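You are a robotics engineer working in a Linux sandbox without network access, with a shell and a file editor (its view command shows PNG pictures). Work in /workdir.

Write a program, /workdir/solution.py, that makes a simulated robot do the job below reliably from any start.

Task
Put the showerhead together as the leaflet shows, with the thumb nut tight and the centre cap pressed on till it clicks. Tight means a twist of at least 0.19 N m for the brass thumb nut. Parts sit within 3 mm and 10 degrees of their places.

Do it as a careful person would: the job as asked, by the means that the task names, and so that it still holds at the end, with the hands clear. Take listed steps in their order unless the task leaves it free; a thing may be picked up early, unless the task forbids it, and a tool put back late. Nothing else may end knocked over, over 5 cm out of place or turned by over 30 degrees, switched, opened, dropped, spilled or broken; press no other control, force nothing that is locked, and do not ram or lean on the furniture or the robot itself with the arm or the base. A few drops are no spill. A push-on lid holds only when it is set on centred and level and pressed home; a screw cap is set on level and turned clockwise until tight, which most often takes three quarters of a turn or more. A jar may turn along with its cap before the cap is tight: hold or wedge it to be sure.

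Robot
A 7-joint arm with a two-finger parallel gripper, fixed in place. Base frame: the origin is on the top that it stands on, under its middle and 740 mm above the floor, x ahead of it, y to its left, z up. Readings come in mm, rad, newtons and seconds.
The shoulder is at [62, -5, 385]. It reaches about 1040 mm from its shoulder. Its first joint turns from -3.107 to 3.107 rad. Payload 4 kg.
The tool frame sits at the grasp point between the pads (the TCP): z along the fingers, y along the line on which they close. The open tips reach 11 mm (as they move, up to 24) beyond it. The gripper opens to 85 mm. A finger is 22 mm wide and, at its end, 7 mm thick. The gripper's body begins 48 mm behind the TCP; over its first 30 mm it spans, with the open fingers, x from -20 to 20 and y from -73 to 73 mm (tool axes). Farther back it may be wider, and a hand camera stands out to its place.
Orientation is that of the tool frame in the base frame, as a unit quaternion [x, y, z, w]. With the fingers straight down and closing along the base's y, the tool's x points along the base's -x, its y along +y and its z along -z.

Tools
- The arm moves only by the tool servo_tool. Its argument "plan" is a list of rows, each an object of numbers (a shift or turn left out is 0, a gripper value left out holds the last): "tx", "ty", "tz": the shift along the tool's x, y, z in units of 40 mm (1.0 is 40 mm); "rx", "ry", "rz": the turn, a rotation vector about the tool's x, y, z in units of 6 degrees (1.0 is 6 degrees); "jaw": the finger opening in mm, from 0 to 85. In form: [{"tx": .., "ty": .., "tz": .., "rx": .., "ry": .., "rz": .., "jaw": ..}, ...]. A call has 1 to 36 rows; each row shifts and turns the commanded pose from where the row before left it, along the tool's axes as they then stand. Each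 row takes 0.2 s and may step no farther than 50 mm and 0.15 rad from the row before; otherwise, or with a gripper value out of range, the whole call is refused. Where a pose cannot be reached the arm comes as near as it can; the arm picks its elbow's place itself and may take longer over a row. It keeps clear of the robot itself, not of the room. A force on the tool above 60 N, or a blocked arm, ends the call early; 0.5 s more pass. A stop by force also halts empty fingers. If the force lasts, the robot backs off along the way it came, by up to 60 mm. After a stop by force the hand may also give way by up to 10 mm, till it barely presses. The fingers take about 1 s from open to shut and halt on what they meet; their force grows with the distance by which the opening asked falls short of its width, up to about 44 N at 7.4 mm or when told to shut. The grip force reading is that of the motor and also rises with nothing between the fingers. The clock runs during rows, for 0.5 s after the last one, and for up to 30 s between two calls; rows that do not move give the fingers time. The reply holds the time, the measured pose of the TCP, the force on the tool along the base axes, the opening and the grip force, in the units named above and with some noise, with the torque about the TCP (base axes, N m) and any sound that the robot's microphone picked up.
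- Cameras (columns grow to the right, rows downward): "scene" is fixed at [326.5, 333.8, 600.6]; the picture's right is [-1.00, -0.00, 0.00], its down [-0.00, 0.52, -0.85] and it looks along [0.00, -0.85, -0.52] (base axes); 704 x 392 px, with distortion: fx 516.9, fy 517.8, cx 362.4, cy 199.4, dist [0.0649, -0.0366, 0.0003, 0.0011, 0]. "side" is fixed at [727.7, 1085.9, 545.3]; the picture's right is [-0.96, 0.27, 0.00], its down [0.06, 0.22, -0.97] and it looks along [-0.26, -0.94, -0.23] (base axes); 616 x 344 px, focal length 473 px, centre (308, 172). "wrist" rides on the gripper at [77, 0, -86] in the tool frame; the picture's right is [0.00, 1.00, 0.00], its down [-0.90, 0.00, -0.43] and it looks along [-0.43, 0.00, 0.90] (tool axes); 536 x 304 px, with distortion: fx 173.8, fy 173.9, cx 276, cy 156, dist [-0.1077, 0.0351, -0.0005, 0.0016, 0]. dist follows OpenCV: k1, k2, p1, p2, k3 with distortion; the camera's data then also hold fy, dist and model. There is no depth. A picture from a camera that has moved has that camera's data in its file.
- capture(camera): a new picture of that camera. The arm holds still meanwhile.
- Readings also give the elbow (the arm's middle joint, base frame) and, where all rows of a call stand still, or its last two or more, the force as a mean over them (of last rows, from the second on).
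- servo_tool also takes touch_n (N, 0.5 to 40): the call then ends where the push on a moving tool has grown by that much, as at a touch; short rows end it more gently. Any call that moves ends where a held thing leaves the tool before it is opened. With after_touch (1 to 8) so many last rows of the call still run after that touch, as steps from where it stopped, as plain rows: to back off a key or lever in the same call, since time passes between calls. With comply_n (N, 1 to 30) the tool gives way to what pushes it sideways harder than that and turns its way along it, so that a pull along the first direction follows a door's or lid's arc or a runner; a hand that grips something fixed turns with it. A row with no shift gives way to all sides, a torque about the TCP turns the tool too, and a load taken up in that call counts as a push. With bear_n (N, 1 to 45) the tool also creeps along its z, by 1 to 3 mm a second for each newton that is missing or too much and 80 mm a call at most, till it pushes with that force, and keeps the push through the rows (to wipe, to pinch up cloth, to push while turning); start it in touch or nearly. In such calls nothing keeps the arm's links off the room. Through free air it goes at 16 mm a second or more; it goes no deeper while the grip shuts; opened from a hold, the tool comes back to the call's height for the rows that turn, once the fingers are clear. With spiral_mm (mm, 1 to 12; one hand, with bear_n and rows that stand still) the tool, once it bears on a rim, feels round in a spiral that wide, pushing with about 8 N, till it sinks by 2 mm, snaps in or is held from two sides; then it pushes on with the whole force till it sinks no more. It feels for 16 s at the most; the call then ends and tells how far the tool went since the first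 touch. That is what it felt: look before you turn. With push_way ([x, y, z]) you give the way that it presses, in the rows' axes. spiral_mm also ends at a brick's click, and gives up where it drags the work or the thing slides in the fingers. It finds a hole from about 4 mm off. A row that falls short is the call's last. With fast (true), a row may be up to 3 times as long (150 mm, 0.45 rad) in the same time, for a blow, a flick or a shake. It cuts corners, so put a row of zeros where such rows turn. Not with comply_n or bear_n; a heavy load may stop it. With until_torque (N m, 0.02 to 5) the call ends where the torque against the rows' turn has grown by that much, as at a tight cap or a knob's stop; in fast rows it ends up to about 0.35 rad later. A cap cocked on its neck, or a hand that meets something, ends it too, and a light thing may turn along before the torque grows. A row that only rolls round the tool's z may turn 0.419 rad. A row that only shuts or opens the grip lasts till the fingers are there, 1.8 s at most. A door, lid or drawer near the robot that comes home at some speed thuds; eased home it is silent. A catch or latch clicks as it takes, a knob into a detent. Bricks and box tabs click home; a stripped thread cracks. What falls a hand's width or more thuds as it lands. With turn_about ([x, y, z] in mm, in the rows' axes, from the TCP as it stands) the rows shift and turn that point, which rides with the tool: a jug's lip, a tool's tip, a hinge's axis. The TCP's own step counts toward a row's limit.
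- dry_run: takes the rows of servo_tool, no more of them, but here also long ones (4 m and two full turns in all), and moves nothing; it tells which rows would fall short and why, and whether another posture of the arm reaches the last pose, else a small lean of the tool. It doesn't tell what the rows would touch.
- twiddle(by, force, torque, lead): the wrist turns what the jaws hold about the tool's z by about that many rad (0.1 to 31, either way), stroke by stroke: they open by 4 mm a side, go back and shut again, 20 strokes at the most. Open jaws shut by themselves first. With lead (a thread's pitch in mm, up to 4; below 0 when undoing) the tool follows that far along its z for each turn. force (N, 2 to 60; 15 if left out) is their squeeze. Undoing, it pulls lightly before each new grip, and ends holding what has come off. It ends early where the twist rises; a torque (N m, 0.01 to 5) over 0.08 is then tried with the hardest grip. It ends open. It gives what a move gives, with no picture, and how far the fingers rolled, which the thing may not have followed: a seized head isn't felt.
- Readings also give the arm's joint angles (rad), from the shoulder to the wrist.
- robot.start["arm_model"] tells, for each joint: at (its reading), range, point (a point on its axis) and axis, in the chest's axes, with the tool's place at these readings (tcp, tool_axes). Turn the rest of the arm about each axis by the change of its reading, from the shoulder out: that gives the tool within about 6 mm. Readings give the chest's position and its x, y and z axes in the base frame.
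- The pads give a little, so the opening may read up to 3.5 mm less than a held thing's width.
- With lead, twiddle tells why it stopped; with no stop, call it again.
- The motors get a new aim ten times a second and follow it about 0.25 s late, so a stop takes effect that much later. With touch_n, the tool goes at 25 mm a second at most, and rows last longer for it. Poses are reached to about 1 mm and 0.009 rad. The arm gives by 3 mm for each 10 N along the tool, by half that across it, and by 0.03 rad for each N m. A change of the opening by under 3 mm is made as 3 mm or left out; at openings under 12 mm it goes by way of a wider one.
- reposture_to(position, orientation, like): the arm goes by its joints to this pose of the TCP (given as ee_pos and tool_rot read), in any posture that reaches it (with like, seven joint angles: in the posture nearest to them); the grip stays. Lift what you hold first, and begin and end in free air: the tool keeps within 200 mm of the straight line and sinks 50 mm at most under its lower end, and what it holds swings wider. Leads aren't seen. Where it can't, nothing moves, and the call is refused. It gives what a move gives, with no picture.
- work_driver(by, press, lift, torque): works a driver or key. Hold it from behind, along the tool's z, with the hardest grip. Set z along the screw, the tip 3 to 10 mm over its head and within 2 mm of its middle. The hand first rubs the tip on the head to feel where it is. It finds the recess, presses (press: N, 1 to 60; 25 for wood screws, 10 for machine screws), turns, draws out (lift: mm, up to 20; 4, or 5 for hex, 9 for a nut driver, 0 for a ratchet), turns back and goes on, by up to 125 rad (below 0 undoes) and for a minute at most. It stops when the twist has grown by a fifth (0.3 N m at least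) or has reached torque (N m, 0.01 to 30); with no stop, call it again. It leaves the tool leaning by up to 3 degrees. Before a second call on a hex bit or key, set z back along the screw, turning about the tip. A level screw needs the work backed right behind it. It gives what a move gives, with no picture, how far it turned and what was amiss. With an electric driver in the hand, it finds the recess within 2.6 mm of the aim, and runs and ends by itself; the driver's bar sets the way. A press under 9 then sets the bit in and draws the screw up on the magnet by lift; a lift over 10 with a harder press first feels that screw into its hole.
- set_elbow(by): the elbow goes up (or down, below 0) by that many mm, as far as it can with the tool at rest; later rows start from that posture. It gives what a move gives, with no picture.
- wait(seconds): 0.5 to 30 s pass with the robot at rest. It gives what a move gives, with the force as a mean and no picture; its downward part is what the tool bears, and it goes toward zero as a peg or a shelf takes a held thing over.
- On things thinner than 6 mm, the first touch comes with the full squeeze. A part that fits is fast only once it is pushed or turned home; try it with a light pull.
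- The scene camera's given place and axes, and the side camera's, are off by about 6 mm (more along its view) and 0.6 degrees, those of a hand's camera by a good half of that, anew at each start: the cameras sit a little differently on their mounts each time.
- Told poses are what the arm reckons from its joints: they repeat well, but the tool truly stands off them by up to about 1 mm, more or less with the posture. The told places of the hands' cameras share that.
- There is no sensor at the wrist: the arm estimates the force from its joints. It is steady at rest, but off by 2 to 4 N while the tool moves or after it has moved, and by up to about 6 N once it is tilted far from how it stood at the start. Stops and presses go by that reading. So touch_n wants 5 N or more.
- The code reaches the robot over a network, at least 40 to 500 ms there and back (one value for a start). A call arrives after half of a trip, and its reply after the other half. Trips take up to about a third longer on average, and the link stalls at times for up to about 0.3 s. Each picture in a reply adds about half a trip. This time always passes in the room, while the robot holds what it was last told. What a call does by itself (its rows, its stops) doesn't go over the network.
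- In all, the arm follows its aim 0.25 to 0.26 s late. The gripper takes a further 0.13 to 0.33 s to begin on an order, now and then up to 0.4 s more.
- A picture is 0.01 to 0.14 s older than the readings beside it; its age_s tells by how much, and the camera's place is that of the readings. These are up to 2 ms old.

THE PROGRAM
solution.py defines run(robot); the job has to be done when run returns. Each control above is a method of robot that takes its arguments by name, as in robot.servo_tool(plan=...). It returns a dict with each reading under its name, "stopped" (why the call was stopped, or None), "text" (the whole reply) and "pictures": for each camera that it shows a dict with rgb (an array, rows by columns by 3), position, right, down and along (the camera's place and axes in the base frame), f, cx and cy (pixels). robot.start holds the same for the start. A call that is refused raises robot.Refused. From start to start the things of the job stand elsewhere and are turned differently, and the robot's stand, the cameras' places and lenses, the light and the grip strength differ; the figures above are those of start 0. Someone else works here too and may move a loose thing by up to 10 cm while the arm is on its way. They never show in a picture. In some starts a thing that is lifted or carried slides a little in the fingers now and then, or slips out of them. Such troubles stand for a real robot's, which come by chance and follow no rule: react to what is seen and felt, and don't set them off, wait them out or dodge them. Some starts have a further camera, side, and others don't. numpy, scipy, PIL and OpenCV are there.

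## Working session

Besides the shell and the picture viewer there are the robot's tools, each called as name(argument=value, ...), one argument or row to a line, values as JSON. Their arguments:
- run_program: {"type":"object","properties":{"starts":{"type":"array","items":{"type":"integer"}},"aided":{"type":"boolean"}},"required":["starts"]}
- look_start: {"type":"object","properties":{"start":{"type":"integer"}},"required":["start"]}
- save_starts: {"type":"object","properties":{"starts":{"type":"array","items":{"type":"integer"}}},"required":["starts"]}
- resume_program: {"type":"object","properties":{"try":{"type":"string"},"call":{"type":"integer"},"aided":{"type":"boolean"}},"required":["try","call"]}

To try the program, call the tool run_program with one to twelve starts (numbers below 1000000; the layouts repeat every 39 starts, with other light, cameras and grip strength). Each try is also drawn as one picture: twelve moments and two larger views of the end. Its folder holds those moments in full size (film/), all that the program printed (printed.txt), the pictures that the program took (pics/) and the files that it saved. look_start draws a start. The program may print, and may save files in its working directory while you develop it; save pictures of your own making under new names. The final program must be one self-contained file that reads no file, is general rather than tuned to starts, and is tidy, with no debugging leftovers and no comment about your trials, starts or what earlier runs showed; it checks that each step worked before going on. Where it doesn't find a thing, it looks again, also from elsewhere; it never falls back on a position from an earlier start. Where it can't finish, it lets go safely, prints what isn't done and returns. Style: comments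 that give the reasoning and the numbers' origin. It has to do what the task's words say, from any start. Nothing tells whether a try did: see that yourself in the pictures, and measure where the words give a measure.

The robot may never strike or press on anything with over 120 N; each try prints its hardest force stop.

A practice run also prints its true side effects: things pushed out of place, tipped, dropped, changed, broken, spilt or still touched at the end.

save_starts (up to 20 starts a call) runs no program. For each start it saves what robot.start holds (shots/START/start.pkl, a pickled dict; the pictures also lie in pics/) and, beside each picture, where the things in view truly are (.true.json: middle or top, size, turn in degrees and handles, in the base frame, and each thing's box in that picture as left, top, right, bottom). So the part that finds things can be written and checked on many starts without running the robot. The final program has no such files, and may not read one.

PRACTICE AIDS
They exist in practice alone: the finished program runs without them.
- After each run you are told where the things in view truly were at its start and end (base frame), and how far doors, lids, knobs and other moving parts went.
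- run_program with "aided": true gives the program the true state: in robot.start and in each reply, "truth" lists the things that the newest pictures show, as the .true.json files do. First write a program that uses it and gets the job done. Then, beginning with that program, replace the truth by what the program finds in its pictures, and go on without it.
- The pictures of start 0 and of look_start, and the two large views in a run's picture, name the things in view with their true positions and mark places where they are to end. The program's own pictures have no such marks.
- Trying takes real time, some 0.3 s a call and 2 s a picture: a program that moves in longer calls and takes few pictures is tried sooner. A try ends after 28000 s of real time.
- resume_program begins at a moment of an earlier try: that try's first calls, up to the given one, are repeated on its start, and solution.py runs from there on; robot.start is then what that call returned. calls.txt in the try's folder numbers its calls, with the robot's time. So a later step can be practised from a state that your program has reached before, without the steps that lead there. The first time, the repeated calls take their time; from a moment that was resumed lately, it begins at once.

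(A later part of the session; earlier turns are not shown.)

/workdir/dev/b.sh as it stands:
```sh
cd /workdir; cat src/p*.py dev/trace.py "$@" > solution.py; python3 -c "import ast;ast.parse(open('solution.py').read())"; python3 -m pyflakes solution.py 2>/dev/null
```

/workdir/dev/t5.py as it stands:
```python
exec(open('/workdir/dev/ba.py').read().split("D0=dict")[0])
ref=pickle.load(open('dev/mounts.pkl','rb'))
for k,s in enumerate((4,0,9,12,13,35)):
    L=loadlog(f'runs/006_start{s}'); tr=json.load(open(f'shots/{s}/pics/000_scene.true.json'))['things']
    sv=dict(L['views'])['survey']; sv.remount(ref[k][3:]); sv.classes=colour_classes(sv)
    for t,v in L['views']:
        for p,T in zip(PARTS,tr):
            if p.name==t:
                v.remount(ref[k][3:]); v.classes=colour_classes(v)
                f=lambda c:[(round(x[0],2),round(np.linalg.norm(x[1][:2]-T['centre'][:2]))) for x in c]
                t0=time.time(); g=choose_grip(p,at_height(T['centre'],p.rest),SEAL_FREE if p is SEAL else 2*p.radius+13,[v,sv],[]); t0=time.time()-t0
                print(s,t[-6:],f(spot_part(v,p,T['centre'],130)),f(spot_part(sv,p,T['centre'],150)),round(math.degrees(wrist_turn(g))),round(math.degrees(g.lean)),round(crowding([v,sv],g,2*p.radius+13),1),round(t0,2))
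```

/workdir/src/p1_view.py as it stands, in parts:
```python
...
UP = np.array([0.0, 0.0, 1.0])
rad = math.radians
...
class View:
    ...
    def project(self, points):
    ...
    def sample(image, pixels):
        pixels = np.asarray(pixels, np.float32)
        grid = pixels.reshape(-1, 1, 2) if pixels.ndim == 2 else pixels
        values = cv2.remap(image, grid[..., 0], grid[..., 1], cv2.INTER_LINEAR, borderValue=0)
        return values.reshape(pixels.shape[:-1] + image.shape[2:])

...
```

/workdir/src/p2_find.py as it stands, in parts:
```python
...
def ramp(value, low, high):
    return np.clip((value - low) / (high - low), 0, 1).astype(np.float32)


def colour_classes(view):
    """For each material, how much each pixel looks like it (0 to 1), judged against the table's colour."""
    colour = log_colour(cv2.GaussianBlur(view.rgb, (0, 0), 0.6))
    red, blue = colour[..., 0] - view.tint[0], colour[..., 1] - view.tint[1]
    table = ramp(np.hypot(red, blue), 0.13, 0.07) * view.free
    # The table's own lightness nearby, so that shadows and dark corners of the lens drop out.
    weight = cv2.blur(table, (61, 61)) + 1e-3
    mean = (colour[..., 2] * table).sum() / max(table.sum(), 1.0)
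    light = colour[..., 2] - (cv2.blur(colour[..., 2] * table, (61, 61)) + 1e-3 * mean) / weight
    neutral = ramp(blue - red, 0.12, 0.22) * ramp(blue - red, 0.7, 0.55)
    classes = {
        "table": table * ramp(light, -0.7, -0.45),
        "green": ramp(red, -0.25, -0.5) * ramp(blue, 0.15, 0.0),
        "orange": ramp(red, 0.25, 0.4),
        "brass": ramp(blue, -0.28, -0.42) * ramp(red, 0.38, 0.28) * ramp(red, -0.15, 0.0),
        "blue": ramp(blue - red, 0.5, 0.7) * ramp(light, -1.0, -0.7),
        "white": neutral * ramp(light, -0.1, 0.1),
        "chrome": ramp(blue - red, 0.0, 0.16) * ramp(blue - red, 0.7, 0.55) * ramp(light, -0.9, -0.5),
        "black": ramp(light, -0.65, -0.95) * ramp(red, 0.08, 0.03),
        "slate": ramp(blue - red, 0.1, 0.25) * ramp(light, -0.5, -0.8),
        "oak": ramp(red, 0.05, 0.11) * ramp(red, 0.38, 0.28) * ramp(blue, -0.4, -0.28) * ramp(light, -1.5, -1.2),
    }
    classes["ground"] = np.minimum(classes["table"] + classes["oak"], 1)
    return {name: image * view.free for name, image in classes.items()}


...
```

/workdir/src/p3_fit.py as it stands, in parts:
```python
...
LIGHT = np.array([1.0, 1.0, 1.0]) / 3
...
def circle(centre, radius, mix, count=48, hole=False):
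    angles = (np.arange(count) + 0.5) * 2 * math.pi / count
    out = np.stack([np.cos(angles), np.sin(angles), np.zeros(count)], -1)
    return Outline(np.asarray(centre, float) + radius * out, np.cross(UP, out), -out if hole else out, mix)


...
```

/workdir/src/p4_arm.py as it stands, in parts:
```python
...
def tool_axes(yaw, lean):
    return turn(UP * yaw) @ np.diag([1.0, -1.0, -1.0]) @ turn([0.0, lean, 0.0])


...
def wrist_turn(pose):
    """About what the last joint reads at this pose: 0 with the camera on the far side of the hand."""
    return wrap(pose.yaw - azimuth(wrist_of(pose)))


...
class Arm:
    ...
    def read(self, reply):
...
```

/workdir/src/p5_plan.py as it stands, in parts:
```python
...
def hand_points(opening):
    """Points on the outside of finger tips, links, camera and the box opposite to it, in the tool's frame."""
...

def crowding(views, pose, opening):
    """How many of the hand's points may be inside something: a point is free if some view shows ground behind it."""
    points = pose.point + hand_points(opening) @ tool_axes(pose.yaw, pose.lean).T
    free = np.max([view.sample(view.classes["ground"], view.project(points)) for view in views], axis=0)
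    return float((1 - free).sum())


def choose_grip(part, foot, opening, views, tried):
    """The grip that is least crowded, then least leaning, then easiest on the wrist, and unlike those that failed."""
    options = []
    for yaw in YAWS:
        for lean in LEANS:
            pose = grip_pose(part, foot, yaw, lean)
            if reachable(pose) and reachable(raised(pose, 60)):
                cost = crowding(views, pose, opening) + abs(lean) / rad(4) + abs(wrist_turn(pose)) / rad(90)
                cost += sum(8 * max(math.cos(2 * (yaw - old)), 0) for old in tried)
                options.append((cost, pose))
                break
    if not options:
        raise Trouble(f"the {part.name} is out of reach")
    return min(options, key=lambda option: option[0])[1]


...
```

View /workdir/dev/a.png

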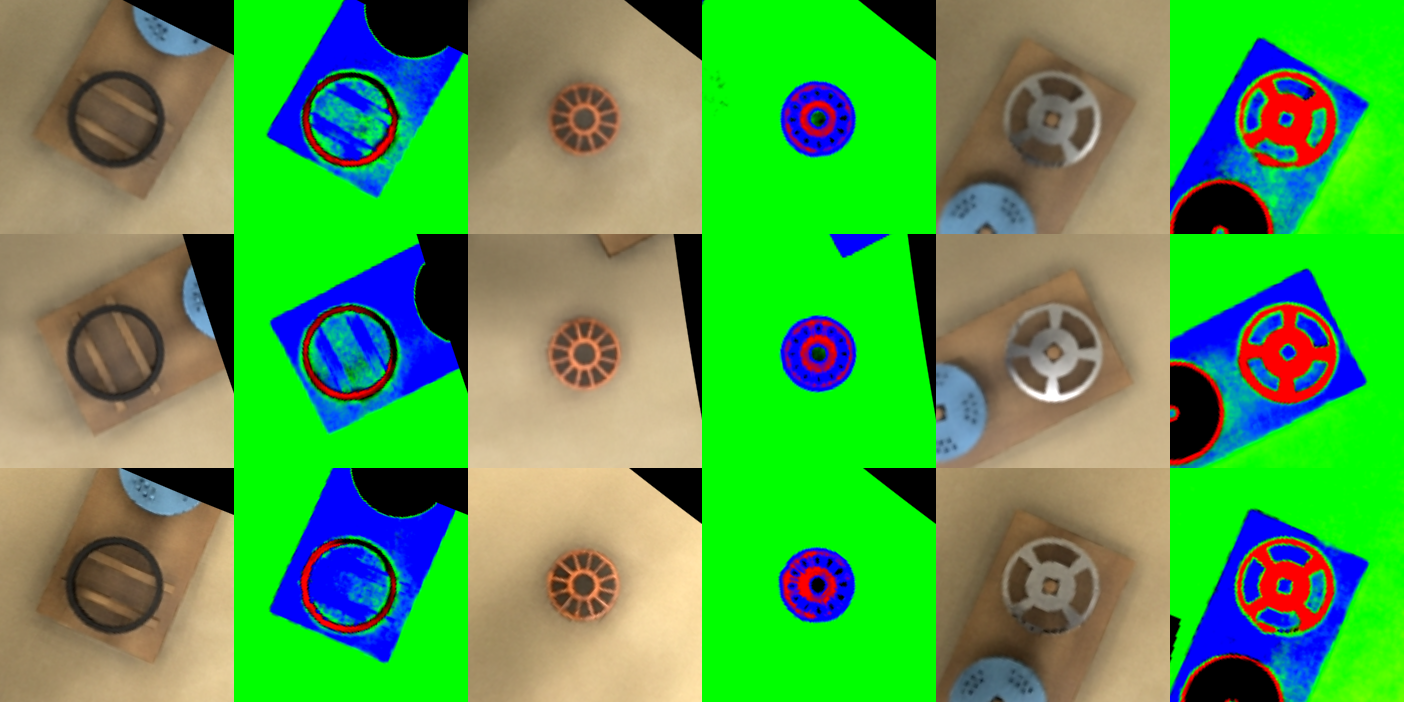

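```bash
cd /workdir; python3 - <<'EOF'
s=open('src/p2_find.py').read()
s=s.replace('''"black": ramp(light, -0.65, -0.95) * ramp(red, 0.08, 0.03),''','''"black": ramp(light, -0.4, -0.7) * ramp(groove, 0.12, 0.28) * ramp(red, 0.1, 0.04),''')
s=s.replace('''"orange": ramp(red, 0.25, 0.4),''','''"orange": ramp(red, 0.14, 0.26),''')
s=s.replace('''    neutral = ramp''','''    groove = cv2.morphologyEx(colour[..., 2], cv2.MORPH_BLACKHAT, np.ones((15, 15)))
    neutral = ramp''')
open('src/p2_find.py','w').write(s)
s=open('src/p5_plan.py').read()
s=s.replace('''def crowding(views, pose, opening):
    """How many of the hand's points may be inside something: a point is free if some view shows ground behind it."""
    points = pose.point + hand_points(opening) @ tool_axes(pose.yaw, pose.lean).T
    free = np.max([view.sample(view.classes["ground"], view.project(points)) for view in views], axis=0)
    return float((1 - free).sum())
''','''def clear_ground(view, part, foot):
    """The pixels that show table, rack or the part itself."""
    rims = np.vstack([circle(foot + z * UP, part.radius + 2, LIGHT).points for z in (0.0, part.height)])
    outline = cv2.convexHull(np.round(view.project(rims)).astype(np.int32))
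    return cv2.fillConvexPoly(view.classes["ground"].copy(), outline, 1.0)


def crowding(views, grounds, pose, opening):
    """How many of the hand's points may be inside something: a point is free if some view shows ground behind it."""
    points = pose.point + hand_points(opening) @ tool_axes(pose.yaw, pose.lean).T
    free = np.max([view.sample(ground, view.project(points)) for view, ground in zip(views, grounds)], axis=0)
    return float((1 - free).sum())
''')
s=s.replace('''    options = []
''','''    options, grounds = [], [clear_ground(view, part, foot) for view in views]
''').replace("cost = crowding(views, pose, opening) + abs(lean) / rad(4) + abs(wrist_turn(pose)) / rad(90)","cost = crowding(views, grounds, pose, opening) + abs(lean) / rad(4) + abs(wrist_turn(pose)) / rad(60)")
open('src/p5_plan.py','w').write(s)
EOF
sed -i 's/,round(crowding(\[v,sv\],g,2\*p.radius+13),1)//' dev/t5.py; python3 dev/t5.py | grep -E "seal|rotor"; cat dev/t1.py; python3 dev/t1.py | tail -45; sh dev/b.sh
```

```text
4 seal [(0.75, 2)] [(0.28, 2)] 94 0 0.02
4 rotor [(0.69, 3)] [] -103 0 0.02
0 seal [(0.69, 1), (0.25, 110)] [(0.4, 0)] -73 0 0.02
0 rotor [(0.81, 2)] [(0.9, 2)] 34 0 0.02
9 seal [(0.78, 3)] [] 79 0 0.02
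9 rotor [(0.91, 3)] [(1.0, 2)] 80 0 0.02
12 seal [(0.75, 1)] [(0.32, 2)] -88 0 0.02
12 rotor [(0.75, 2)] [(0.99, 2)] -87 0 0.02
13 seal [(0.68, 1)] [] -20 0 0.02
13 rotor [(0.87, 4), (0.26, 124)] [(0.98, 2)] 20 0 0.02
35 seal [(0.72, 1)] [] 94 0 0.02
35 rotor [(0.74, 4)] [(0.99, 2)] 0 0 0.02
exec(open('/workdir/dev/lib.py').read())
tiles=[]; bodies={}
for i in range(39):
    t0=time.time()
    v=mkview(f'shots/{i}/pics/000_scene.png'); tr=json.load(open(f'shots/{i}/pics/000_scene.true.json'))['things']
    s=''
    for part,t in list(zip(PARTS,tr))[5:6]:
        f=spot_part(v,part,ARM_AXIS,950)
        d=[np.linalg.norm(p[:2]-t['centre'][:2]) for _,p in f]
        s+=' | '+' '.join(f"{sc:.2f}{'' if dd<35 else 'X'}" for (sc,_),dd in zip(f,d))
    b=spot_body(v,ARM_AXIS,950)
    print(i,s,'B',[(round(sc,2),int(p[0]),int(p[1]),round(math.degrees(y))) for sc,p,y in b[:2]],round(time.time()-t0,1))
    if b:
        sc,p,y=b[0]; bodies[i]=(p,y)
        tiles.append(vis.plane(vis.load(f'shots/{i}/pics/000_scene.png'),p+73*heading(y),heading(y),heading(y+math.pi/2),150,60,1.5))
vis.save('dev/a.png',vis.grid(tiles,7)); pickle.dump(bodies,open('dev/bodies.pkl','wb'))
0  | 0.44 0.34X 0.31X 0.29X B [(0.42, 210, -430, 190)] 1.4
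1  | 0.73 0.41X 0.34X 0.30X B [(0.64, 360, -430, 190)] 1.4
2  | 0.77 0.41X 0.33X 0.33X B [(0.54, 225, -565, 190), (0.19, 195, -705, 135)] 1.4
3  | 0.73 0.38X 0.36X 0.34X B [(0.73, 325, -455, 190), (0.21, 325, -565, 145)] 1.4
4  | 0.56 0.36X 0.33X 0.32X B [(0.69, 330, -460, 190)] 1.4
5  | 0.42 0.37X 0.33X 0.30X B [(0.48, 325, -465, 190)] 1.5
6  | 0.39X 0.37X 0.33 0.33X B [(0.56, 260, -390, 195), (0.15, 255, -525, 140)] 1.4
7  | 0.33X 0.33X 0.32X 0.31X B [(0.43, 255, -525, 190)] 1.5
8  | 0.82 0.40X 0.32X 0.28X B [(0.77, 370, -420, 190), (0.22, 195, -420, 355)] 1.4
9  | 0.84 0.39X 0.33X 0.32X B [(0.76, 300, -355, 190)] 1.4
10  | 0.73 0.33X 0.33X 0.33X B [(0.61, 330, -460, 190)] 1.4
11  | 0.69 0.33X 0.33X 0.31X B [(0.62, 145, -415, 190)] 1.4
12  | 0.57 0.39X 0.34X 0.31X B [(0.76, 550, -200, 235)] 1.4
13  | 0.57 0.34X 0.28X 0.26X B [(0.41, 555, 220, 55), (0.39, 635, 340, 235)] 1.5
14  | 0.53 0.36X 0.30X 0.29X B [(0.66, 610, 110, 235)] 1.4
15  | 0.65 0.36X 0.33X 0.32X B [(0.72, 260, -460, 190)] 1.4
16  | 0.69 0.42X 0.34X 0.33X B [(0.68, 235, -380, 190), (0.28, 125, -275, 260)] 1.4
17  | 0.70 0.33X 0.32X 0.32X B [(0.74, 310, -460, 190), (0.17, 240, -355, 240)] 1.4
18  | 0.76 0.33X 0.33X 0.33X B [(0.52, 185, -530, 190), (0.15, 210, -660, 100)] 1.4
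19  | 0.52 0.38X 0.35X 0.35X B [(0.71, 295, -345, 190), (0.24, 110, -375, 10)] 1.4
20  | 0.74 0.37X 0.37X 0.32X B [(0.6, 255, -430, 190)] 1.4
21  | 0.64 0.38X 0.33X 0.33X B [(0.61, 440, -100, 235), (0.16, 585, -70, 190)] 1.4
22  | 0.65 0.37X 0.33X 0.32X B [(0.67, 195, -460, 190)] 1.4
23  | 0.76 0.37X 0.33X 0.32X B [(0.52, 355, -430, 190)] 1.4
24  | 0.65 0.40X 0.33X 0.29X B [(0.79, 245, 350, 325), (0.19, 380, 415, 260)] 1.4
25  | 0.87 0.41X 0.33X 0.27X B [(0.67, 215, -500, 190)] 1.4
26  | 0.84 0.37X 0.32X 0.26X B [(0.57, 270, -535, 190)] 1.5
27  | 0.65 0.35X 0.33X 0.33X B [(0.63, 275, -390, 190)] 1.4
28  | 0.52 0.33X 0.30X 0.27X B [(0.42, 230, -405, 190), (0.19, 130, -440, 20)] 1.4
29  | 0.82 0.33X 0.31X 0.30X B [(0.61, 215, -350, 190)] 1.4
30  | 0.48 0.35X 0.33X 0.30X B [(0.35, 210, 495, 100), (0.18, 185, 690, 275)] 1.4
31  | 0.86 0.37X 0.34X 0.27X B [(0.82, 325, -455, 190), (0.23, 255, -605, 115)] 1.4
32  | 0.72 0.43X 0.32X 0.28X B [(0.81, 250, -535, 190), (0.17, 265, -690, 95)] 1.4
33  | 0.69 0.39X 0.33X 0.29X B [(0.71, 205, -525, 190)] 1.4
34  | 0.57 0.40X 0.33X 0.32X B [(0.64, 460, 150, 235), (0.16, 340, 0, 50)] 1.4
35  | 0.63 0.37X 0.32X 0.31X B [(0.64, 205, -530, 190)] 1.4
36  | 0.65 0.39X 0.32X 0.29X B [(0.76, 180, -465, 190)] 1.4
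37  | 0.40X 0.36 0.33X 0.28X B [(0.49, 545, -170, 55)] 1.4
38  | 0.62 0.35X 0.32X 0.32X B [(0.69, 230, -490, 190), (0.2, 135, -365, 255)] 1.4
```

run_program(
  starts=[4],
  aided=true,
)

```text
start 4: the program ran to its end; ended at 476 s after 308 calls; force stops 0; side effects: none; picture: runs/019_start4/film.png
truly, at the start (base frame, mm): green flow limiter middle [293.0, -359.0, 10.0], turned -73.0 degrees; black seal middle [358.0, -602.0, 20.0], turned 120.0 degrees; orange rotor middle [489.0, -548.0, 5.0], turned 133.0 degrees; white spray chamber middle [388.0, -352.0, 11.0], turned 114.0 degrees; blue nozzle mat middle [397.0, -669.0, 25.0], turned 140.0 degrees; chrome face plate middle [436.0, -737.0, 22.0], turned 105.0 degrees; brass thumb nut middle [208.0, -365.0, 5.0], turned 54.0 degrees; white centre cap middle [114.0, -313.0, 7.0], turned 27.0 degrees; leaflet middle [35.0, -691.0, 133.0], turned 131.0 degrees
truly, at the end (base frame, mm): green flow limiter middle [303.0, -462.0, 41.0], turned 70.0 degrees; black seal middle [319.0, -460.0, 39.0], turned 154.0 degrees; orange rotor middle [319.0, -459.0, 55.0], turned 122.0 degrees; white spray chamber middle [318.0, -459.0, 53.0], turned 105.0 degrees; blue nozzle mat middle [318.0, -459.0, 68.0], turned 97.0 degrees; chrome face plate middle [318.0, -459.0, 70.0], turned 102.0 degrees; brass thumb nut middle [318.0, -459.0, 83.0], turned 156.0 degrees; white centre cap middle [114.0, -313.0, 7.0], turned 27.0 degrees; oak peg board middle [397.0, -669.0, 13.0], turned 120.0 degrees; leaflet middle [35.0, -691.0, 133.0], turned 131.0 degrees
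Stopped: the thumb nut is not home. Not fitted: thumb nut, centre cap.
```

```bash
cd /workdir; cut -c1-210 runs/019_start4/log.txt | sed -n 1,230p
```

```text
> find_body 
 #1 t7 servo17 [ 337.3 -480.7  289.6] F [-0.3 -0.6 -0.9] Tz 0.12 w 85.3 g 0.0 J3 -0.43 J7 -0.21 e703  
 #2 shot0 wrist 
 > calibrate view [ 318.99 -456.62    3.31] 
  #3 t10 servo5 [ 288.8 -404.2  129.9] F [ 0.  -0.4  1.7] Tz 0.1 w 85.3 g 0.1 J3 -0.35 J7 -0.34 e687  
  #4 shot1 wrist 
  #5 t14 servo13 [ 371.7 -426.8  129.6] F [ 0.8 -0.7  0. ] Tz 0.14 w 85.3 g 0.0 J3 0.07 J7 -1.62 e667  
  #6 shot2 wrist 
  #7 t15 servo2 [ 319.2 -456.2  130.3] F [ 1.4 -0.4  0.1] Tz 0.06 w 85.3 g 0.1 J3 0.06 J7 -1.51 e670  
  #8 shot3 wrist 
  #9 t19 servo13 [ 318.8 -456.8  129.6] F [ 1.  -0.4  0.6] Tz 0.13 w 85.3 g 0.1 J3 -0.36 J7 -0.31 e658  
  #10 shot4 wrist 
  #11 t23 servo13 [ 318.4 -456.1  129.2] F [ 2.6 -0.5 -0.3] Tz 0.15 w 85.3 g 0.1 J3 -0.73 J7 0.99 e625  
  #12 shot5 wrist 
  #13 t24 servo2 [ 266.9 -485.9  130.5] F [ 2.  -0.8 -0.6] Tz 0.21 w 85.3 g 0.0 J3 -0.75 J7 1.10 e621  
  #14 shot6 wrist 
 < calibrate True
> fit flow limiter 
 > pick flow limiter [] 
  > locate flow limiter 
   < spot [[0.94,[ 295.  -360.    13.3]]]
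   < spot [[0.57,[ 295.  -360.    13.3]]]
   < spot [[0.74,[ 295.  -355.    13.3]],[0.68,[ 277.5 -345.    13.3]]]
   < spot [[0.69,[ 292.5 -357.5   13.3]]]
   #15 t27 servo4 [ 267.  -486.1  290.3] F [ 2.3  0.7 -1. ] Tz 0.0 w 85.3 g 0.0 J3 -0.89 J7 1.23 e687  
   #16 t30 servo12 [ 308.1 -379.9  289.9] F [ 0.7 -2.2 -0.1] Tz 0.12 w 85.3 g 0.1 J3 -0.53 J7 -0.26 e752  
   #17 shot7 wrist truth [ 293. -359.    0.] yaw -73.0 tilt 0
   < spot [[0.76,[ 293.5 -358.5   13.3]]]
   #18 t32 servo4 [ 285.8 -347.   150.3] F [ 1.4  0.8 -0.1] Tz 0.05 w 85.3 g 0.0 J3 -0.40 J7 -0.41 e715  
   #19 shot8 wrist truth [ 293. -359.    0.] yaw -73.0 tilt 0
   < spot [[0.97,[ 292.5 -358.    13.3]]]
   < fit_part Fit([ 292.85 -358.14   -0.  ],0.70,0.20)
  < locate [[ 292.85 -358.14   -0.  ],[view,view]]
  < choose_grip P([ 292.85 -358.14   31.39],20,0)
  #20 t36 servo11 [ 293.  -358.   149.9] F [0.6 0.  0.2] Tz 0.03 w 26.0 g 0.1 J3 -0.77 J7 0.64 e679  
  #21 t37 servo2 [ 292.7 -358.    76.2] F [0. 0. 1.] Tz 0.06 w 26.0 g 0.1 J3 -0.61 J7 0.53 e640  
  #22 shot9 wrist truth [ 293. -359.    0.] yaw -73.0 tilt 0
  < fit_part Fit([ 293.26 -357.7    -0.  ],0.79,0.37)
  #23 t39 servo2 [ 296.4 -355.9   58.1] F [ 2.1 -0.9 -0.1] Tz 0.09 w 26.0 g 0.1 J3 -0.59 J7 0.47 e627  
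  #24 t40 servo1 [ 296.2 -357.4   58.4] F [ 2.4 -0.8 -0.8] Tz 0.03 w 26.0 g 0.0 J3 -0.59 J7 0.48 e627  
  #25 t41 servo1 [ 296.3 -356.1   58.3] F [ 2.5 -0.9 -0.8] Tz 0.12 w 26.0 g 0.1 J3 -0.59 J7 0.47 e628  
  #26 t42 servo1 [ 296.3 -357.4   58.5] F [ 1.8 -1.1 -0.7] Tz 0.06 w 26.0 g 0.1 J3 -0.59 J7 0.48 e627  
  #27 t42 servo1 [ 296.2 -356.3   58.3] F [ 1.7 -1.7 -0.7] Tz 0.0 w 26.0 g 0.0 J3 -0.59 J7 0.47 e628  
  #28 t44 servo6 [ 296.6 -356.8   31.1] F [ 0.2  0.9 -0.2] Tz 0.2 w 26.0 g 0.0 J3 -0.53 J7 0.43 e610 {'touch_n': 8.0} 
  #29 t46 servo3 [ 296.5 -356.8   31.3] F [0.3 0.7 0.2] Tz 0.21 w 12.7 g 35.4 J3 -0.53 J7 0.43 e611  
  > see_held 
   #30 shot10 wrist truth [ 293. -358.    0.] yaw -73.0 tilt 1 inhand [ 0.01 -0.08  0.2 ]
   < fit_part Fit([ 292.56 -356.38    0.2 ],0.61,0.61)
  < see_held [[-3.56 -1.75 31.1 ],0.61]
  #31 t48 servo3 [ 296.4 -356.8   51.8] F [ 1.3 -0.7 -1.7] Tz 0.08 w 12.7 g 35.5 J3 -0.56 J7 0.47 e624  
 > bring 
  < placing_yaw 3.32
  #32 t49 servo2 [ 296.2 -356.1  126.8] F [ 1.7 -0.8 -0.6] Tz 0.04 w 12.7 g 36.4 J3 -0.73 J7 0.58 e667  
  #33 t55 servo26 [ 317.2 -393.9  126.1] F [ 0.2  0.  -0.8] Tz 0.13 w 12.7 g 35.6 J3 0.12 J7 -1.84 e691  
  > see_held 
   #34 shot11 wrist truth [ 322. -393.   95.] yaw 70.0 tilt 1 inhand [-1.11  0.12  0.01]
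   < fit_part Fit([ 322.47 -392.29   95.01],0.38,0.10)
  < see_held [[-5.41  0.74 31.1 ],0.38]
  #35 t57 servo2 [ 298.7 -461.4  126.6] F [ 1.9  2.  -1.2] Tz 0.06 w 12.7 g 35.5 J3 0.13 J7 -1.75 e669  
 < bring 3.32
 > lower 3.32 
  #36 t58 servo1 [ 299.8 -462.6  126.7] F [ 0.9  1.3 -0.6] Tz 0.13 w 12.7 g 36.1 J3 0.13 J7 -1.75 e669  
  #37 t59 servo1 [ 299.8 -461.7  126.5] F [ 1.3  0.4 -0.6] Tz 0.06 w 12.7 g 36.1 J3 0.13 J7 -1.75 e669  
  #38 t60 servo1 [ 298.8 -461.6  126. ] F [ 1.1  0.4 -1.2] Tz 0.05 w 12.7 g 35.7 J3 0.13 J7 -1.75 e669  
  #39 t61 servo1 [ 299.5 -461.8  126.2] F [ 0.7  0.2 -0.8] Tz 0.05 w 12.7 g 36.5 J3 0.13 J7 -1.75 e669  
  #40 t64 servo11 [ 299.5 -461.8   73.4] F [2.4 0.5 2.1] Tz 0.11 w 12.7 g 35.5 J3 0.11 J7 -1.75 e638 {'touch_n': 8.0} 
  #41 t66 servo7 [ 298.6 -462.4   64.2] F [ 2.7 -0.1  1.8] Tz 0.15 w 12.7 g 35.8 J3 0.11 J7 -1.74 e632 {'touch_n': 8.0} ["stopped in row 7: the force on the tool changed by as much as was asked; the commanded p
  < foot_height 33.11
 > release 
  #42 t68 servo3 [ 299.4 -462.1   64.2] F [3.7 0.  1.2] Tz 0.16 w 22.4 g 0.1 J3 0.11 J7 -1.74 e632  
  #43 t69 servo3 [ 299.4 -462.3   78.8] F [ 0.1 -0.1 -1. ] Tz -0.07 w 22.4 g 0.1 J3 0.12 J7 -1.74 e641  
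  #44 t70 servo2 [ 299.6 -461.7  125.2] F [ 0.4 -0.8 -0.8] Tz 0.0 w 22.4 g 0.1 J3 0.14 J7 -1.75 e668  
 > feel_top flow limiter 
  #45 t76 servo25 [ 296.4 -462.9  124.9] F [ 1.9 -1.2 -1.3] Tz 0.09 w 0.0 g 28.9 J3 -0.67 J7 0.72 e630  
  #46 t77 servo1 [ 296.7 -462.7  125.3] F [ 1.7 -1.1 -1.3] Tz 0.02 w 0.0 g 29.1 J3 -0.67 J7 0.72 e631  
  #47 t79 servo5 [ 297.3 -461.5   80.1] F [1.1 0.  0.2] Tz 0.09 w 0.0 g 29.4 J3 -0.61 J7 0.68 e606 {'touch_n': 8.0} 
  #48 t81 servo8 [ 297.  -462.    73.7] F [2.1 1.  1.4] Tz 0.12 w 0.0 g 25.8 J3 -0.60 J7 0.68 e603 {'touch_n': 10.0} ["stopped in row 7: the force on the tool changed by as much as was asked; the commanded pose
  #49 t83 servo3 [ 296.3 -461.3  135.2] F [ 1.2  0.1 -1.7] Tz 0.16 w 0.0 g 29.4 J3 -0.66 J7 0.73 e640  
 < feel_top 49.56
> fit seal 
 > pick seal [] 
  > locate seal 
   < spot []
   < spot []
   < spot [[0.26,[ 355.  -597.5   21.6]]]
   < spot [[0.30,[ 357.5 -600.    21.6]]]
   #50 t85 servo4 [ 295.9 -461.8  289.7] F [ 1.1  0.1 -0.5] Tz 0.07 w 0.0 g 28.8 J3 -0.78 J7 0.87 e703  
   #51 t88 servo10 [ 358.3 -602.5  289.1] F [ 1.  -0.1 -0.6] Tz 0.13 w 85.3 g 0.0 J3 -0.42 J7 -0.15 e626  
   #52 shot12 wrist truth [ 358. -602.   16.] yaw 120.0 tilt 0
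   < spot [[0.34,[ 357.5 -601.5   21.6]]]
   #53 t90 servo4 [ 351.3 -589.7  150.4] F [ 1.3 -1.1 -0.8] Tz 0.11 w 85.3 g 0.0 J3 -0.41 J7 -0.18 e574  
   #54 shot13 wrist truth [ 358. -602.   16.] yaw 120.0 tilt 0
   < spot [[0.79,[ 358.  -601.    21.6]]]
   < fit_part Fit([ 357.77 -597.17    0.  ],0.37,0.58)
   < fit_part Fit([ 357.78 -601.04   16.  ],0.91,0.20)
  < locate [[ 357.78 -601.04   16.  ],[view,view]]
  < choose_grip P([ 357.78 -601.04   40.76],-25,0)
  #55 t93 servo6 [ 356.8 -600.9  150. ] F [ 1.6  0.1 -1.2] Tz 0.06 w 23.7 g 0.0 J3 -0.55 J7 0.45 e552  
  #56 t94 servo2 [ 358.2 -601.1   84.7] F [ 3.2  1.1 -0.1] Tz 0.13 w 23.7 g 0.0 J3 -0.52 J7 0.44 e519  
  #57 shot14 wrist truth [ 358. -602.   16.] yaw 120.0 tilt 0
  < fit_part Fit([ 357.48 -600.92   16.  ],0.80,0.27)
  #58 t96 servo2 [ 357.7 -600.8   56.4] F [ 0.9 -1.6  0.2] Tz 0.18 w 23.7 g 0.1 J3 -0.50 J7 0.44 e503  
  #59 t97 servo4 [ 357.6 -600.9   41.2] F [ 2.1 -1.8  1.6] Tz 0.23 w 23.7 g 0.0 J3 -0.50 J7 0.44 e494 {'touch_n': 8.0} 
  #60 t100 servo3 [ 357.7 -600.5   40.8] F [ 2.4 -1.5  1.3] Tz 0.13 w 37.9 g 0.2 J3 -0.49 J7 0.44 e494  
  > see_held 
   #61 shot15 wrist truth [ 358. -601.   16.] yaw 119.0 tilt 0 inhand [ 0.46  0.4  -0.4 ]
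   < fit_part Fit([ 357.72 -599.71   15.6 ],0.52,0.50)
  < see_held [[-0.4  -0.65 25.2 ],0.52]
  #62 t101 servo3 [ 357.6 -600.3   60.9] F [ 0.5 -0.6 -0.7] Tz 0.1 w 37.9 g 0.0 J3 -0.50 J7 0.44 e507  
 > bring 
  < placing_yaw 6.46
  #63 t102 servo2 [ 357.  -600.4  119.7] F [ 0.4 -0.9 -2.3] Tz 0.02 w 37.9 g 0.0 J3 -0.54 J7 0.44 e538  
  #64 t104 servo5 [ 336.3 -526.6  120.5] F [ 2.6  0.1 -0.5] Tz 0.19 w 37.9 g 0.0 J3 -0.65 J7 0.84 e589  
  > see_held 
   #65 shot16 wrist truth [ 337. -527.   95.] yaw 155.0 tilt 0 inhand [0.54 0.35 0.3 ]
   < fit_part Fit([ 336.36 -525.64   95.3 ],0.60,0.55)
  < see_held [[ 0.1  -1.09 25.19],0.60]
  #66 t107 servo2 [ 318.1 -458.4  120.1] F [ 0.6 -1.3 -0.7] Tz 0.19 w 37.9 g 0.0 J3 -0.63 J7 0.71 e630  
 < bring 6.46
 > lower 6.46 
  #67 t108 servo1 [ 318.  -458.2  119.8] F [-0.1 -0.9 -0.7] Tz 0.17 w 37.9 g 0.2 J3 -0.63 J7 0.71 e630  
  #68 t109 servo1 [ 318.1 -458.3  119.8] F [-0.1 -0.9 -0.6] Tz 0.18 w 37.9 g 0.1 J3 -0.63 J7 0.71 e630  
  #69 t110 servo1 [ 319.5 -459.3  119.5] F [-0.3 -1.6 -0.3] Tz 0.13 w 38.4 g 0.0 J3 -0.63 J7 0.72 e629  
  #70 t111 servo1 [ 318.1 -458.1  119.7] F [ 0.5 -1.2 -0.7] Tz 0.16 w 38.4 g 0.1 J3 -0.63 J7 0.71 e630  
  #71 t114 servo10 [ 318.3 -458.3   70.8] F [ 1.6 -0.4  0.5] Tz 0.21 w 38.4 g 0.0 J3 -0.59 J7 0.67 e601 {'touch_n': 8.0} 
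  #72 t115 servo1 [ 318.1 -458.5   71. ] F [ 1.6 -0.6  0.6] Tz 0.22 w 38.4 g 0.1 J3 -0.59 J7 0.67 e601  
  #73 t116 servo1 [ 319.1 -458.7   71.2] F [ 1.6 -0.4  0.4] Tz 0.21 w 38.4 g 0.0 J3 -0.59 J7 0.67 e601  
  #74 t117 servo1 [ 318.1 -459.6   71.1] F [ 2.1 -0.8  0.2] Tz 0.21 w 38.4 g 0.0 J3 -0.59 J7 0.67 e600  
  #75 t118 servo1 [ 318.  -458.2   70.8] F [ 1.8 -1.  -0.1] Tz 0.17 w 38.4 g 0.0 J3 -0.59 J7 0.67 e601  
  #76 t120 servo7 [ 318.6 -458.8   62.1] F [ 0.6 -1.6  0.6] Tz -0.03 w 38.4 g 0.1 J3 -0.58 J7 0.67 e596 {'touch_n': 8.0} ["stopped in row 7: the force on the tool changed by as much as was asked; the commanded 
  < foot_height 36.90
 > release 
  #77 t121 servo1 [ 318.7 -458.9   63.5] F [ 0.6 -1.4 -1.1] Tz 0.03 w 37.9 g 0.0 J3 -0.58 J7 0.68 e594  
  #78 t123 servo3 [ 318.6 -458.    63.8] F [ 0.7 -1.7 -1.3] Tz 0.16 w 25.6 g 0.0 J3 -0.58 J7 0.68 e595  
  #79 t124 servo3 [ 318.6 -458.6   78.5] F [ 0.7  0.7 -1.6] Tz 0.09 w 25.6 g 0.0 J3 -0.60 J7 0.69 e604  
  #80 t125 servo2 [ 318.6 -458.   125.1] F [ 2.9  0.1 -1.6] Tz 0.14 w 25.6 g 0.1 J3 -0.64 J7 0.73 e632  
 > feel_top seal 
  #81 t127 servo1 [ 318.7 -458.2  125.3] F [ 2.9 -1.1 -1.4] Tz 0.09 w 47.6 g 0.0 J3 -0.63 J7 0.72 e631  
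  #82 t128 servo1 [ 318.7 -458.2  125.3] F [ 2.9 -1.1 -1.4] Tz 0.1 w 47.6 g 0.0 J3 -0.63 J7 0.72 e631  
  #83 t129 servo1 [ 317.8 -459.3  125.2] F [ 3.6 -1.3 -1.3] Tz 0.1 w 47.6 g 0.0 J3 -0.63 J7 0.72 e631  
  #84 t130 servo1 [ 318.8 -458.   124.9] F [ 2.7 -1.6 -1.2] Tz 0.2 w 47.6 g 0.1 J3 -0.63 J7 0.72 e631  
  #85 t130 servo1 [ 318.7 -459.3  125. ] F [ 2.8 -1.2 -1.9] Tz 0.23 w 47.6 g 0.0 J3 -0.63 J7 0.72 e631  
  #86 t133 servo6 [ 318.3 -458.4   70.4] F [ 0.7 -1.2  1.1] Tz 0.34 w 47.6 g 0.1 J3 -0.58 J7 0.67 e599 {'touch_n': 8.0} 
  #87 t136 servo8 [ 318.2 -458.9   63.2] F [ 1.3 -1.   1.4] Tz 0.17 w 56.8 g 0.0 J3 -0.57 J7 0.67 e595 {'touch_n': 10.0} ["stopped in row 7: the force on the tool changed by as much as was asked; the commanded 
  #88 t137 servo3 [ 317.6 -458.9  136.2] F [-0.3  0.2 -1.4] Tz 0.02 w 46.8 g 0.1 J3 -0.63 J7 0.73 e639  
 < feel_top 43.64
> fit rotor 
 > pick rotor [] 
  > locate rotor 
   < spot [[0.99,[ 490. -550.    7.]]]
   < spot [[0.95,[ 485. -550.    7.]]]
   < spot [[0.72,[ 480. -535.    7.]],[0.35,[ 340. -615.    7.]],[0.30,[ 400.  -622.5    7. ]]]
   < spot [[0.95,[ 487.5 -547.5    7. ]]]
   #89 t139 servo4 [ 317.8 -459.   290.7] F [ 1.4 -0.6 -1.1] Tz 0.18 w 46.8 g 0.0 J3 -0.76 J7 0.84 e700  
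   #90 t142 servo9 [ 492.2 -552.7  291. ] F [ 1.7 -0.3 -1. ] Tz 0.08 w 84.8 g 0.0 J3 -0.42 J7 -0.11 e585  
   #91 shot17 wrist truth [ 489. -548.    0.] yaw 133.0 tilt 0
   < spot [[0.85,[ 487. -547.    7.]]]
   #92 t144 servo4 [ 478.6 -536.9  152. ] F [ 1.8 -0.6 -1.2] Tz 0.1 w 84.8 g 0.1 J3 -0.42 J7 -0.17 e551  
   #93 shot18 wrist truth [ 489. -548.    0.] yaw 133.0 tilt 0
   < spot [[0.94,[ 487.5 -548.     7. ]]]
   < fit_part Fit([ 488.47 -546.74    0.  ],0.94,0.23)
  < locate [[ 488.47 -546.74    0.  ],[view,view]]
  < choose_grip P([ 488.47 -546.74   24.14],-50,0)
  #94 t146 servo1 [ 488.1 -546.8  150.6] F [ 1.4 -0.1 -1.9] Tz 0.22 w 56.0 g 0.0 J3 -0.43 J7 -0.11 e530  
  #95 t147 servo3 [ 489.1 -546.6   69.1] F [ 1.9 -1.6 -1.7] Tz 0.17 w 56.0 g 0.1 J3 -0.40 J7 -0.12 e488  
  #96 shot19 wrist truth [ 489. -548.    0.] yaw 133.0 tilt 0
  < fit_part Fit([ 488.84 -547.28   -0.  ],0.65,0.35)
  #97 t149 servo2 [ 489.6 -547.3   42. ] F [ 2.5 -1.8  0.4] Tz 0.45 w 56.0 g 0.1 J3 -0.42 J7 -0.12 e469  
  #98 t150 servo1 [ 487.8 -547.4   42.5] F [ 2.9 -1.6  0.5] Tz 0.33 w 56.0 g 0.0 J3 -0.42 J7 -0.13 e471  
  #99 t151 servo1 [ 489.3 -546.2   42.5] F [ 2.7 -2.   0.7] Tz 0.2 w 56.0 g 0.0 J3 -0.42 J7 -0.13 e471  
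  #100 t152 servo1 [ 489.1 -547.2   42.5] F [ 3.3 -1.4  0. ] Tz 0.21 w 56.0 g 0.1 J3 -0.42 J7 -0.12 e470  
  #101 t153 servo1 [ 488.3 -547.5   42.9] F [ 2.7 -1.6 -0.1] Tz 0.2 w 56.0 g 0.0 J3 -0.42 J7 -0.12 e471  
  #102 t154 servo4 [ 488.3 -546.9   24.8] F [ 2.  -1.6  0.2] Tz 0.2 w 56.0 g 0.0 J3 -0.41 J7 -0.12 e459 {'touch_n': 8.0} 
  #103 t155 servo1 [ 488.3 -546.9   23.8] F [ 1.9 -1.3 -0.3] Tz 0.28 w 56.0 g 0.1 J3 -0.41 J7 -0.12 e459  
  #104 t157 servo3 [ 488.2 -546.8   23.8] F [ 1.9 -1.3 -0.2] Tz 0.28 w 42.0 g 21.0 J3 -0.41 J7 -0.12 e459  
  > see_held 
   #105 shot20 wrist truth [ 489. -547.    0.] yaw 133.0 tilt 0 inhand [ 0.36 -0.38  0.  ]
   < fit_part Fit([ 488.96 -546.48   -0.  ],0.60,0.45)
  < see_held [[ 0.23 -0.68 23.81],0.60]
  #106 t159 servo3 [ 487.7 -547.3   44.1] F [ 1.9 -0.6 -2.3] Tz 0.07 w 42.0 g 21.1 J3 -0.41 J7 -0.12 e472  
 > bring 
  < placing_yaw 5.24
  #107 t160 servo2 [ 487.5 -546.5  120. ] F [ 1.4 -1.8 -0.9] Tz 0.17 w 42.0 g 20.9 J3 -0.41 J7 -0.11 e517  
  #108 t163 servo5 [ 380.  -423.4  119.7] F [ 1.1  0.8 -1.1] Tz 0.18 w 42.0 g 20.9 J3 -0.38 J7 -0.46 e648  
  > see_held 
   #109 shot21 wrist truth [ 381. -424.   96.] yaw 123.0 tilt 0 inhand [ 0.71 -0.57 -0.1 ]
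   < fit_part Fit([ 380.67 -423.01   95.9 ],0.53,0.39)
  < see_held [[-0.   -0.77 23.8 ],0.53]
  #110 t164 servo2 [ 319.6 -458.7  118.6] F [0.9 0.7 2.3] Tz 0.13 w 42.0 g 20.3 J3 -0.41 J7 -0.34 e648  
 < bring 5.24
 > lower 5.24 
  #111 t166 servo1 [ 317.3 -458.   119.1] F [0.5 0.8 1.3] Tz 0.19 w 42.0 g 20.9 J3 -0.41 J7 -0.35 e649  
  #112 t167 servo1 [ 318.8 -458.3  119.2] F [0.  0.9 1.4] Tz 0.18 w 42.0 g 20.9 J3 -0.41 J7 -0.35 e649  
  #113 t168 servo1 [ 317.4 -459.4  119.2] F [0.4 1.1 0.4] Tz 0.2 w 42.0 g 21.5 J3 -0.41 J7 -0.34 e648  
  #114 t169 servo1 [ 318.6 -457.9  118.7] F [0.  0.5 0.6] Tz 0.22 w 42.0 g 21.0 J3 -0.41 J7 -0.35 e648  
  #115 t171 servo7 [ 317.9 -458.5   84.9] F [-0.7 -1.5  0.5] Tz 0.22 w 42.0 g 21.1 J3 -0.37 J7 -0.36 e629 {'touch_n': 8.0} 
  #116 t172 servo1 [ 317.9 -458.5   84.9] F [-1.  -1.8 -0.2] Tz 0.21 w 42.0 g 20.7 J3 -0.37 J7 -0.36 e629  
  #117 t173 servo1 [ 317.9 -458.5   84.9] F [-1.  -1.8 -0.2] Tz 0.2 w 42.0 g 21.3 J3 -0.37 J7 -0.36 e629  
  #118 t174 servo1 [ 318.  -458.4   84.9] F [-1.3 -2.7 -0.2] Tz 0.2 w 42.0 g 21.1 J3 -0.37 J7 -0.36 e630  
  #119 t176 servo7 [ 318.2 -458.5   73.8] F [-1.8 -0.5 -0.6] Tz 0.13 w 42.0 g 20.8 J3 -0.36 J7 -0.36 e622 {'touch_n': 8.0} ["stopped in row 7: the force on the tool changed by as much as was asked; the commande
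  < foot_height 50.00
 > release 
  #120 t178 servo3 [ 319.4 -457.7   73.7] F [ 0.6  0.1 -1.9] Tz 0.2 w 51.9 g 0.0 J3 -0.36 J7 -0.36 e623  
  #121 t180 servo3 [ 319.7 -457.7   88.6] F [ 0.3 -1.  -3.3] Tz 0.0 w 51.9 g 0.0 J3 -0.37 J7 -0.35 e632  
  #122 t181 servo2 [ 319.4 -457.7  124.9] F [ 0.8 -0.5 -3.1] Tz 0.08 w 51.9 g 0.0 J3 -0.39 J7 -0.33 e653  
 > feel_top rotor 
  #123 t184 servo10 [ 319.8 -457.3  124.6] F [ 2.3 -1.9  0.6] Tz 0.11 w 23.9 g 0.1 J3 -0.69 J7 0.69 e626  
  #124 t184 servo1 [ 318.5 -458.7  125.3] F [ 2.4 -1.6  0.6] Tz 0.1 w 23.9 g 0.0 J3 -0.69 J7 0.69 e626  
  #125 t187 servo4 [ 318.5 -458.6   89.9] F [ 2.1 -0.9  0.7] Tz 0.18 w 23.9 g 0.2 J3 -0.66 J7 0.65 e605 {'touch_n': 8.0} 
  #126 t189 servo8 [ 318.6 -458.4   83.7] F [ 3.2 -0.2  0.8] Tz 0.11 w 23.9 g 0.0 J3 -0.65 J7 0.65 e602 {'touch_n': 10.0} ["stopped in row 7: the force on the tool changed by as much as was asked; the commanded
  #127 t190 servo3 [ 318.1 -458.3  135.2] F [ 1.9 -1.7 -1. ] Tz 0.09 w 23.9 g 0.0 J3 -0.69 J7 0.69 e632  
 < feel_top 59.68
> fit spray chamber 
 > pick spray chamber [] 
  > locate spray chamber 
   < spot [[0.94,[ 390.  -355.    14.7]],[0.41,[ -25.  -490.    14.7]],[0.34,[ 230.  -782.5   14.7]],[0.29,[ 140.  -512.5   14.7]]]
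   < spot [[0.98,[ 395.  -352.5   14.7]],[0.33,[ -32.5 -490.    14.7]],[0.32,[ 250.  -920.    14.7]],[0.32,[ 342.5 -495.    14.7]]]
   < spot [[0.95,[ 400.  -350.    14.7]],[0.54,[ 362.5 -485.    14.7]]]
   < spot [[1.00,[ 387.5 -347.5   14.7]],[0.36,[ 335.  -425.    14.7]],[0.28,[ 222.5 -770.    14.7]]]
   #128 t192 servo4 [ 319.4 -458.1  290.2] F [ 1.6 -0.2 -1.4] Tz 0.13 w 23.9 g 0.0 J3 -0.82 J7 0.82 e695  
   #129 t195 servo8 [ 404.3 -364.4  289.4] F [ 1.4 -0.8 -0.7] Tz 0.1 w 85.3 g 0.1 J3 -0.59 J7 -0.30 e726  
   #130 shot22 wrist truth [ 388. -352.    0.] yaw 114.0 tilt 0
   < spot [[1.00,[ 387.5 -350.5   14.7]]]
   #131 t197 servo4 [ 378.4 -340.6  149.3] F [ 1.3 -1.1 -0.6] Tz 0.26 w 85.3 g 0.0 J3 -0.48 J7 -0.43 e689  
   #132 shot23 wrist truth [ 388. -352.    0.] yaw 114.0 tilt 0
   < spot [[0.95,[ 386.5 -350.    14.7]]]
   < fit_part Fit([ 388.26 -350.89   -0.  ],0.78,0.12)
  < locate [[ 388.26 -350.89   -0.  ],[view,view]]
  < choose_grip P([ 388.26 -350.89   27.38],-50,0)
  #133 t199 servo1 [ 388.3 -351.3  149.6] F [ 1.3 -0.3  0.3] Tz 0.24 w 71.3 g 0.0 J3 -0.47 J7 -0.46 e684  
```

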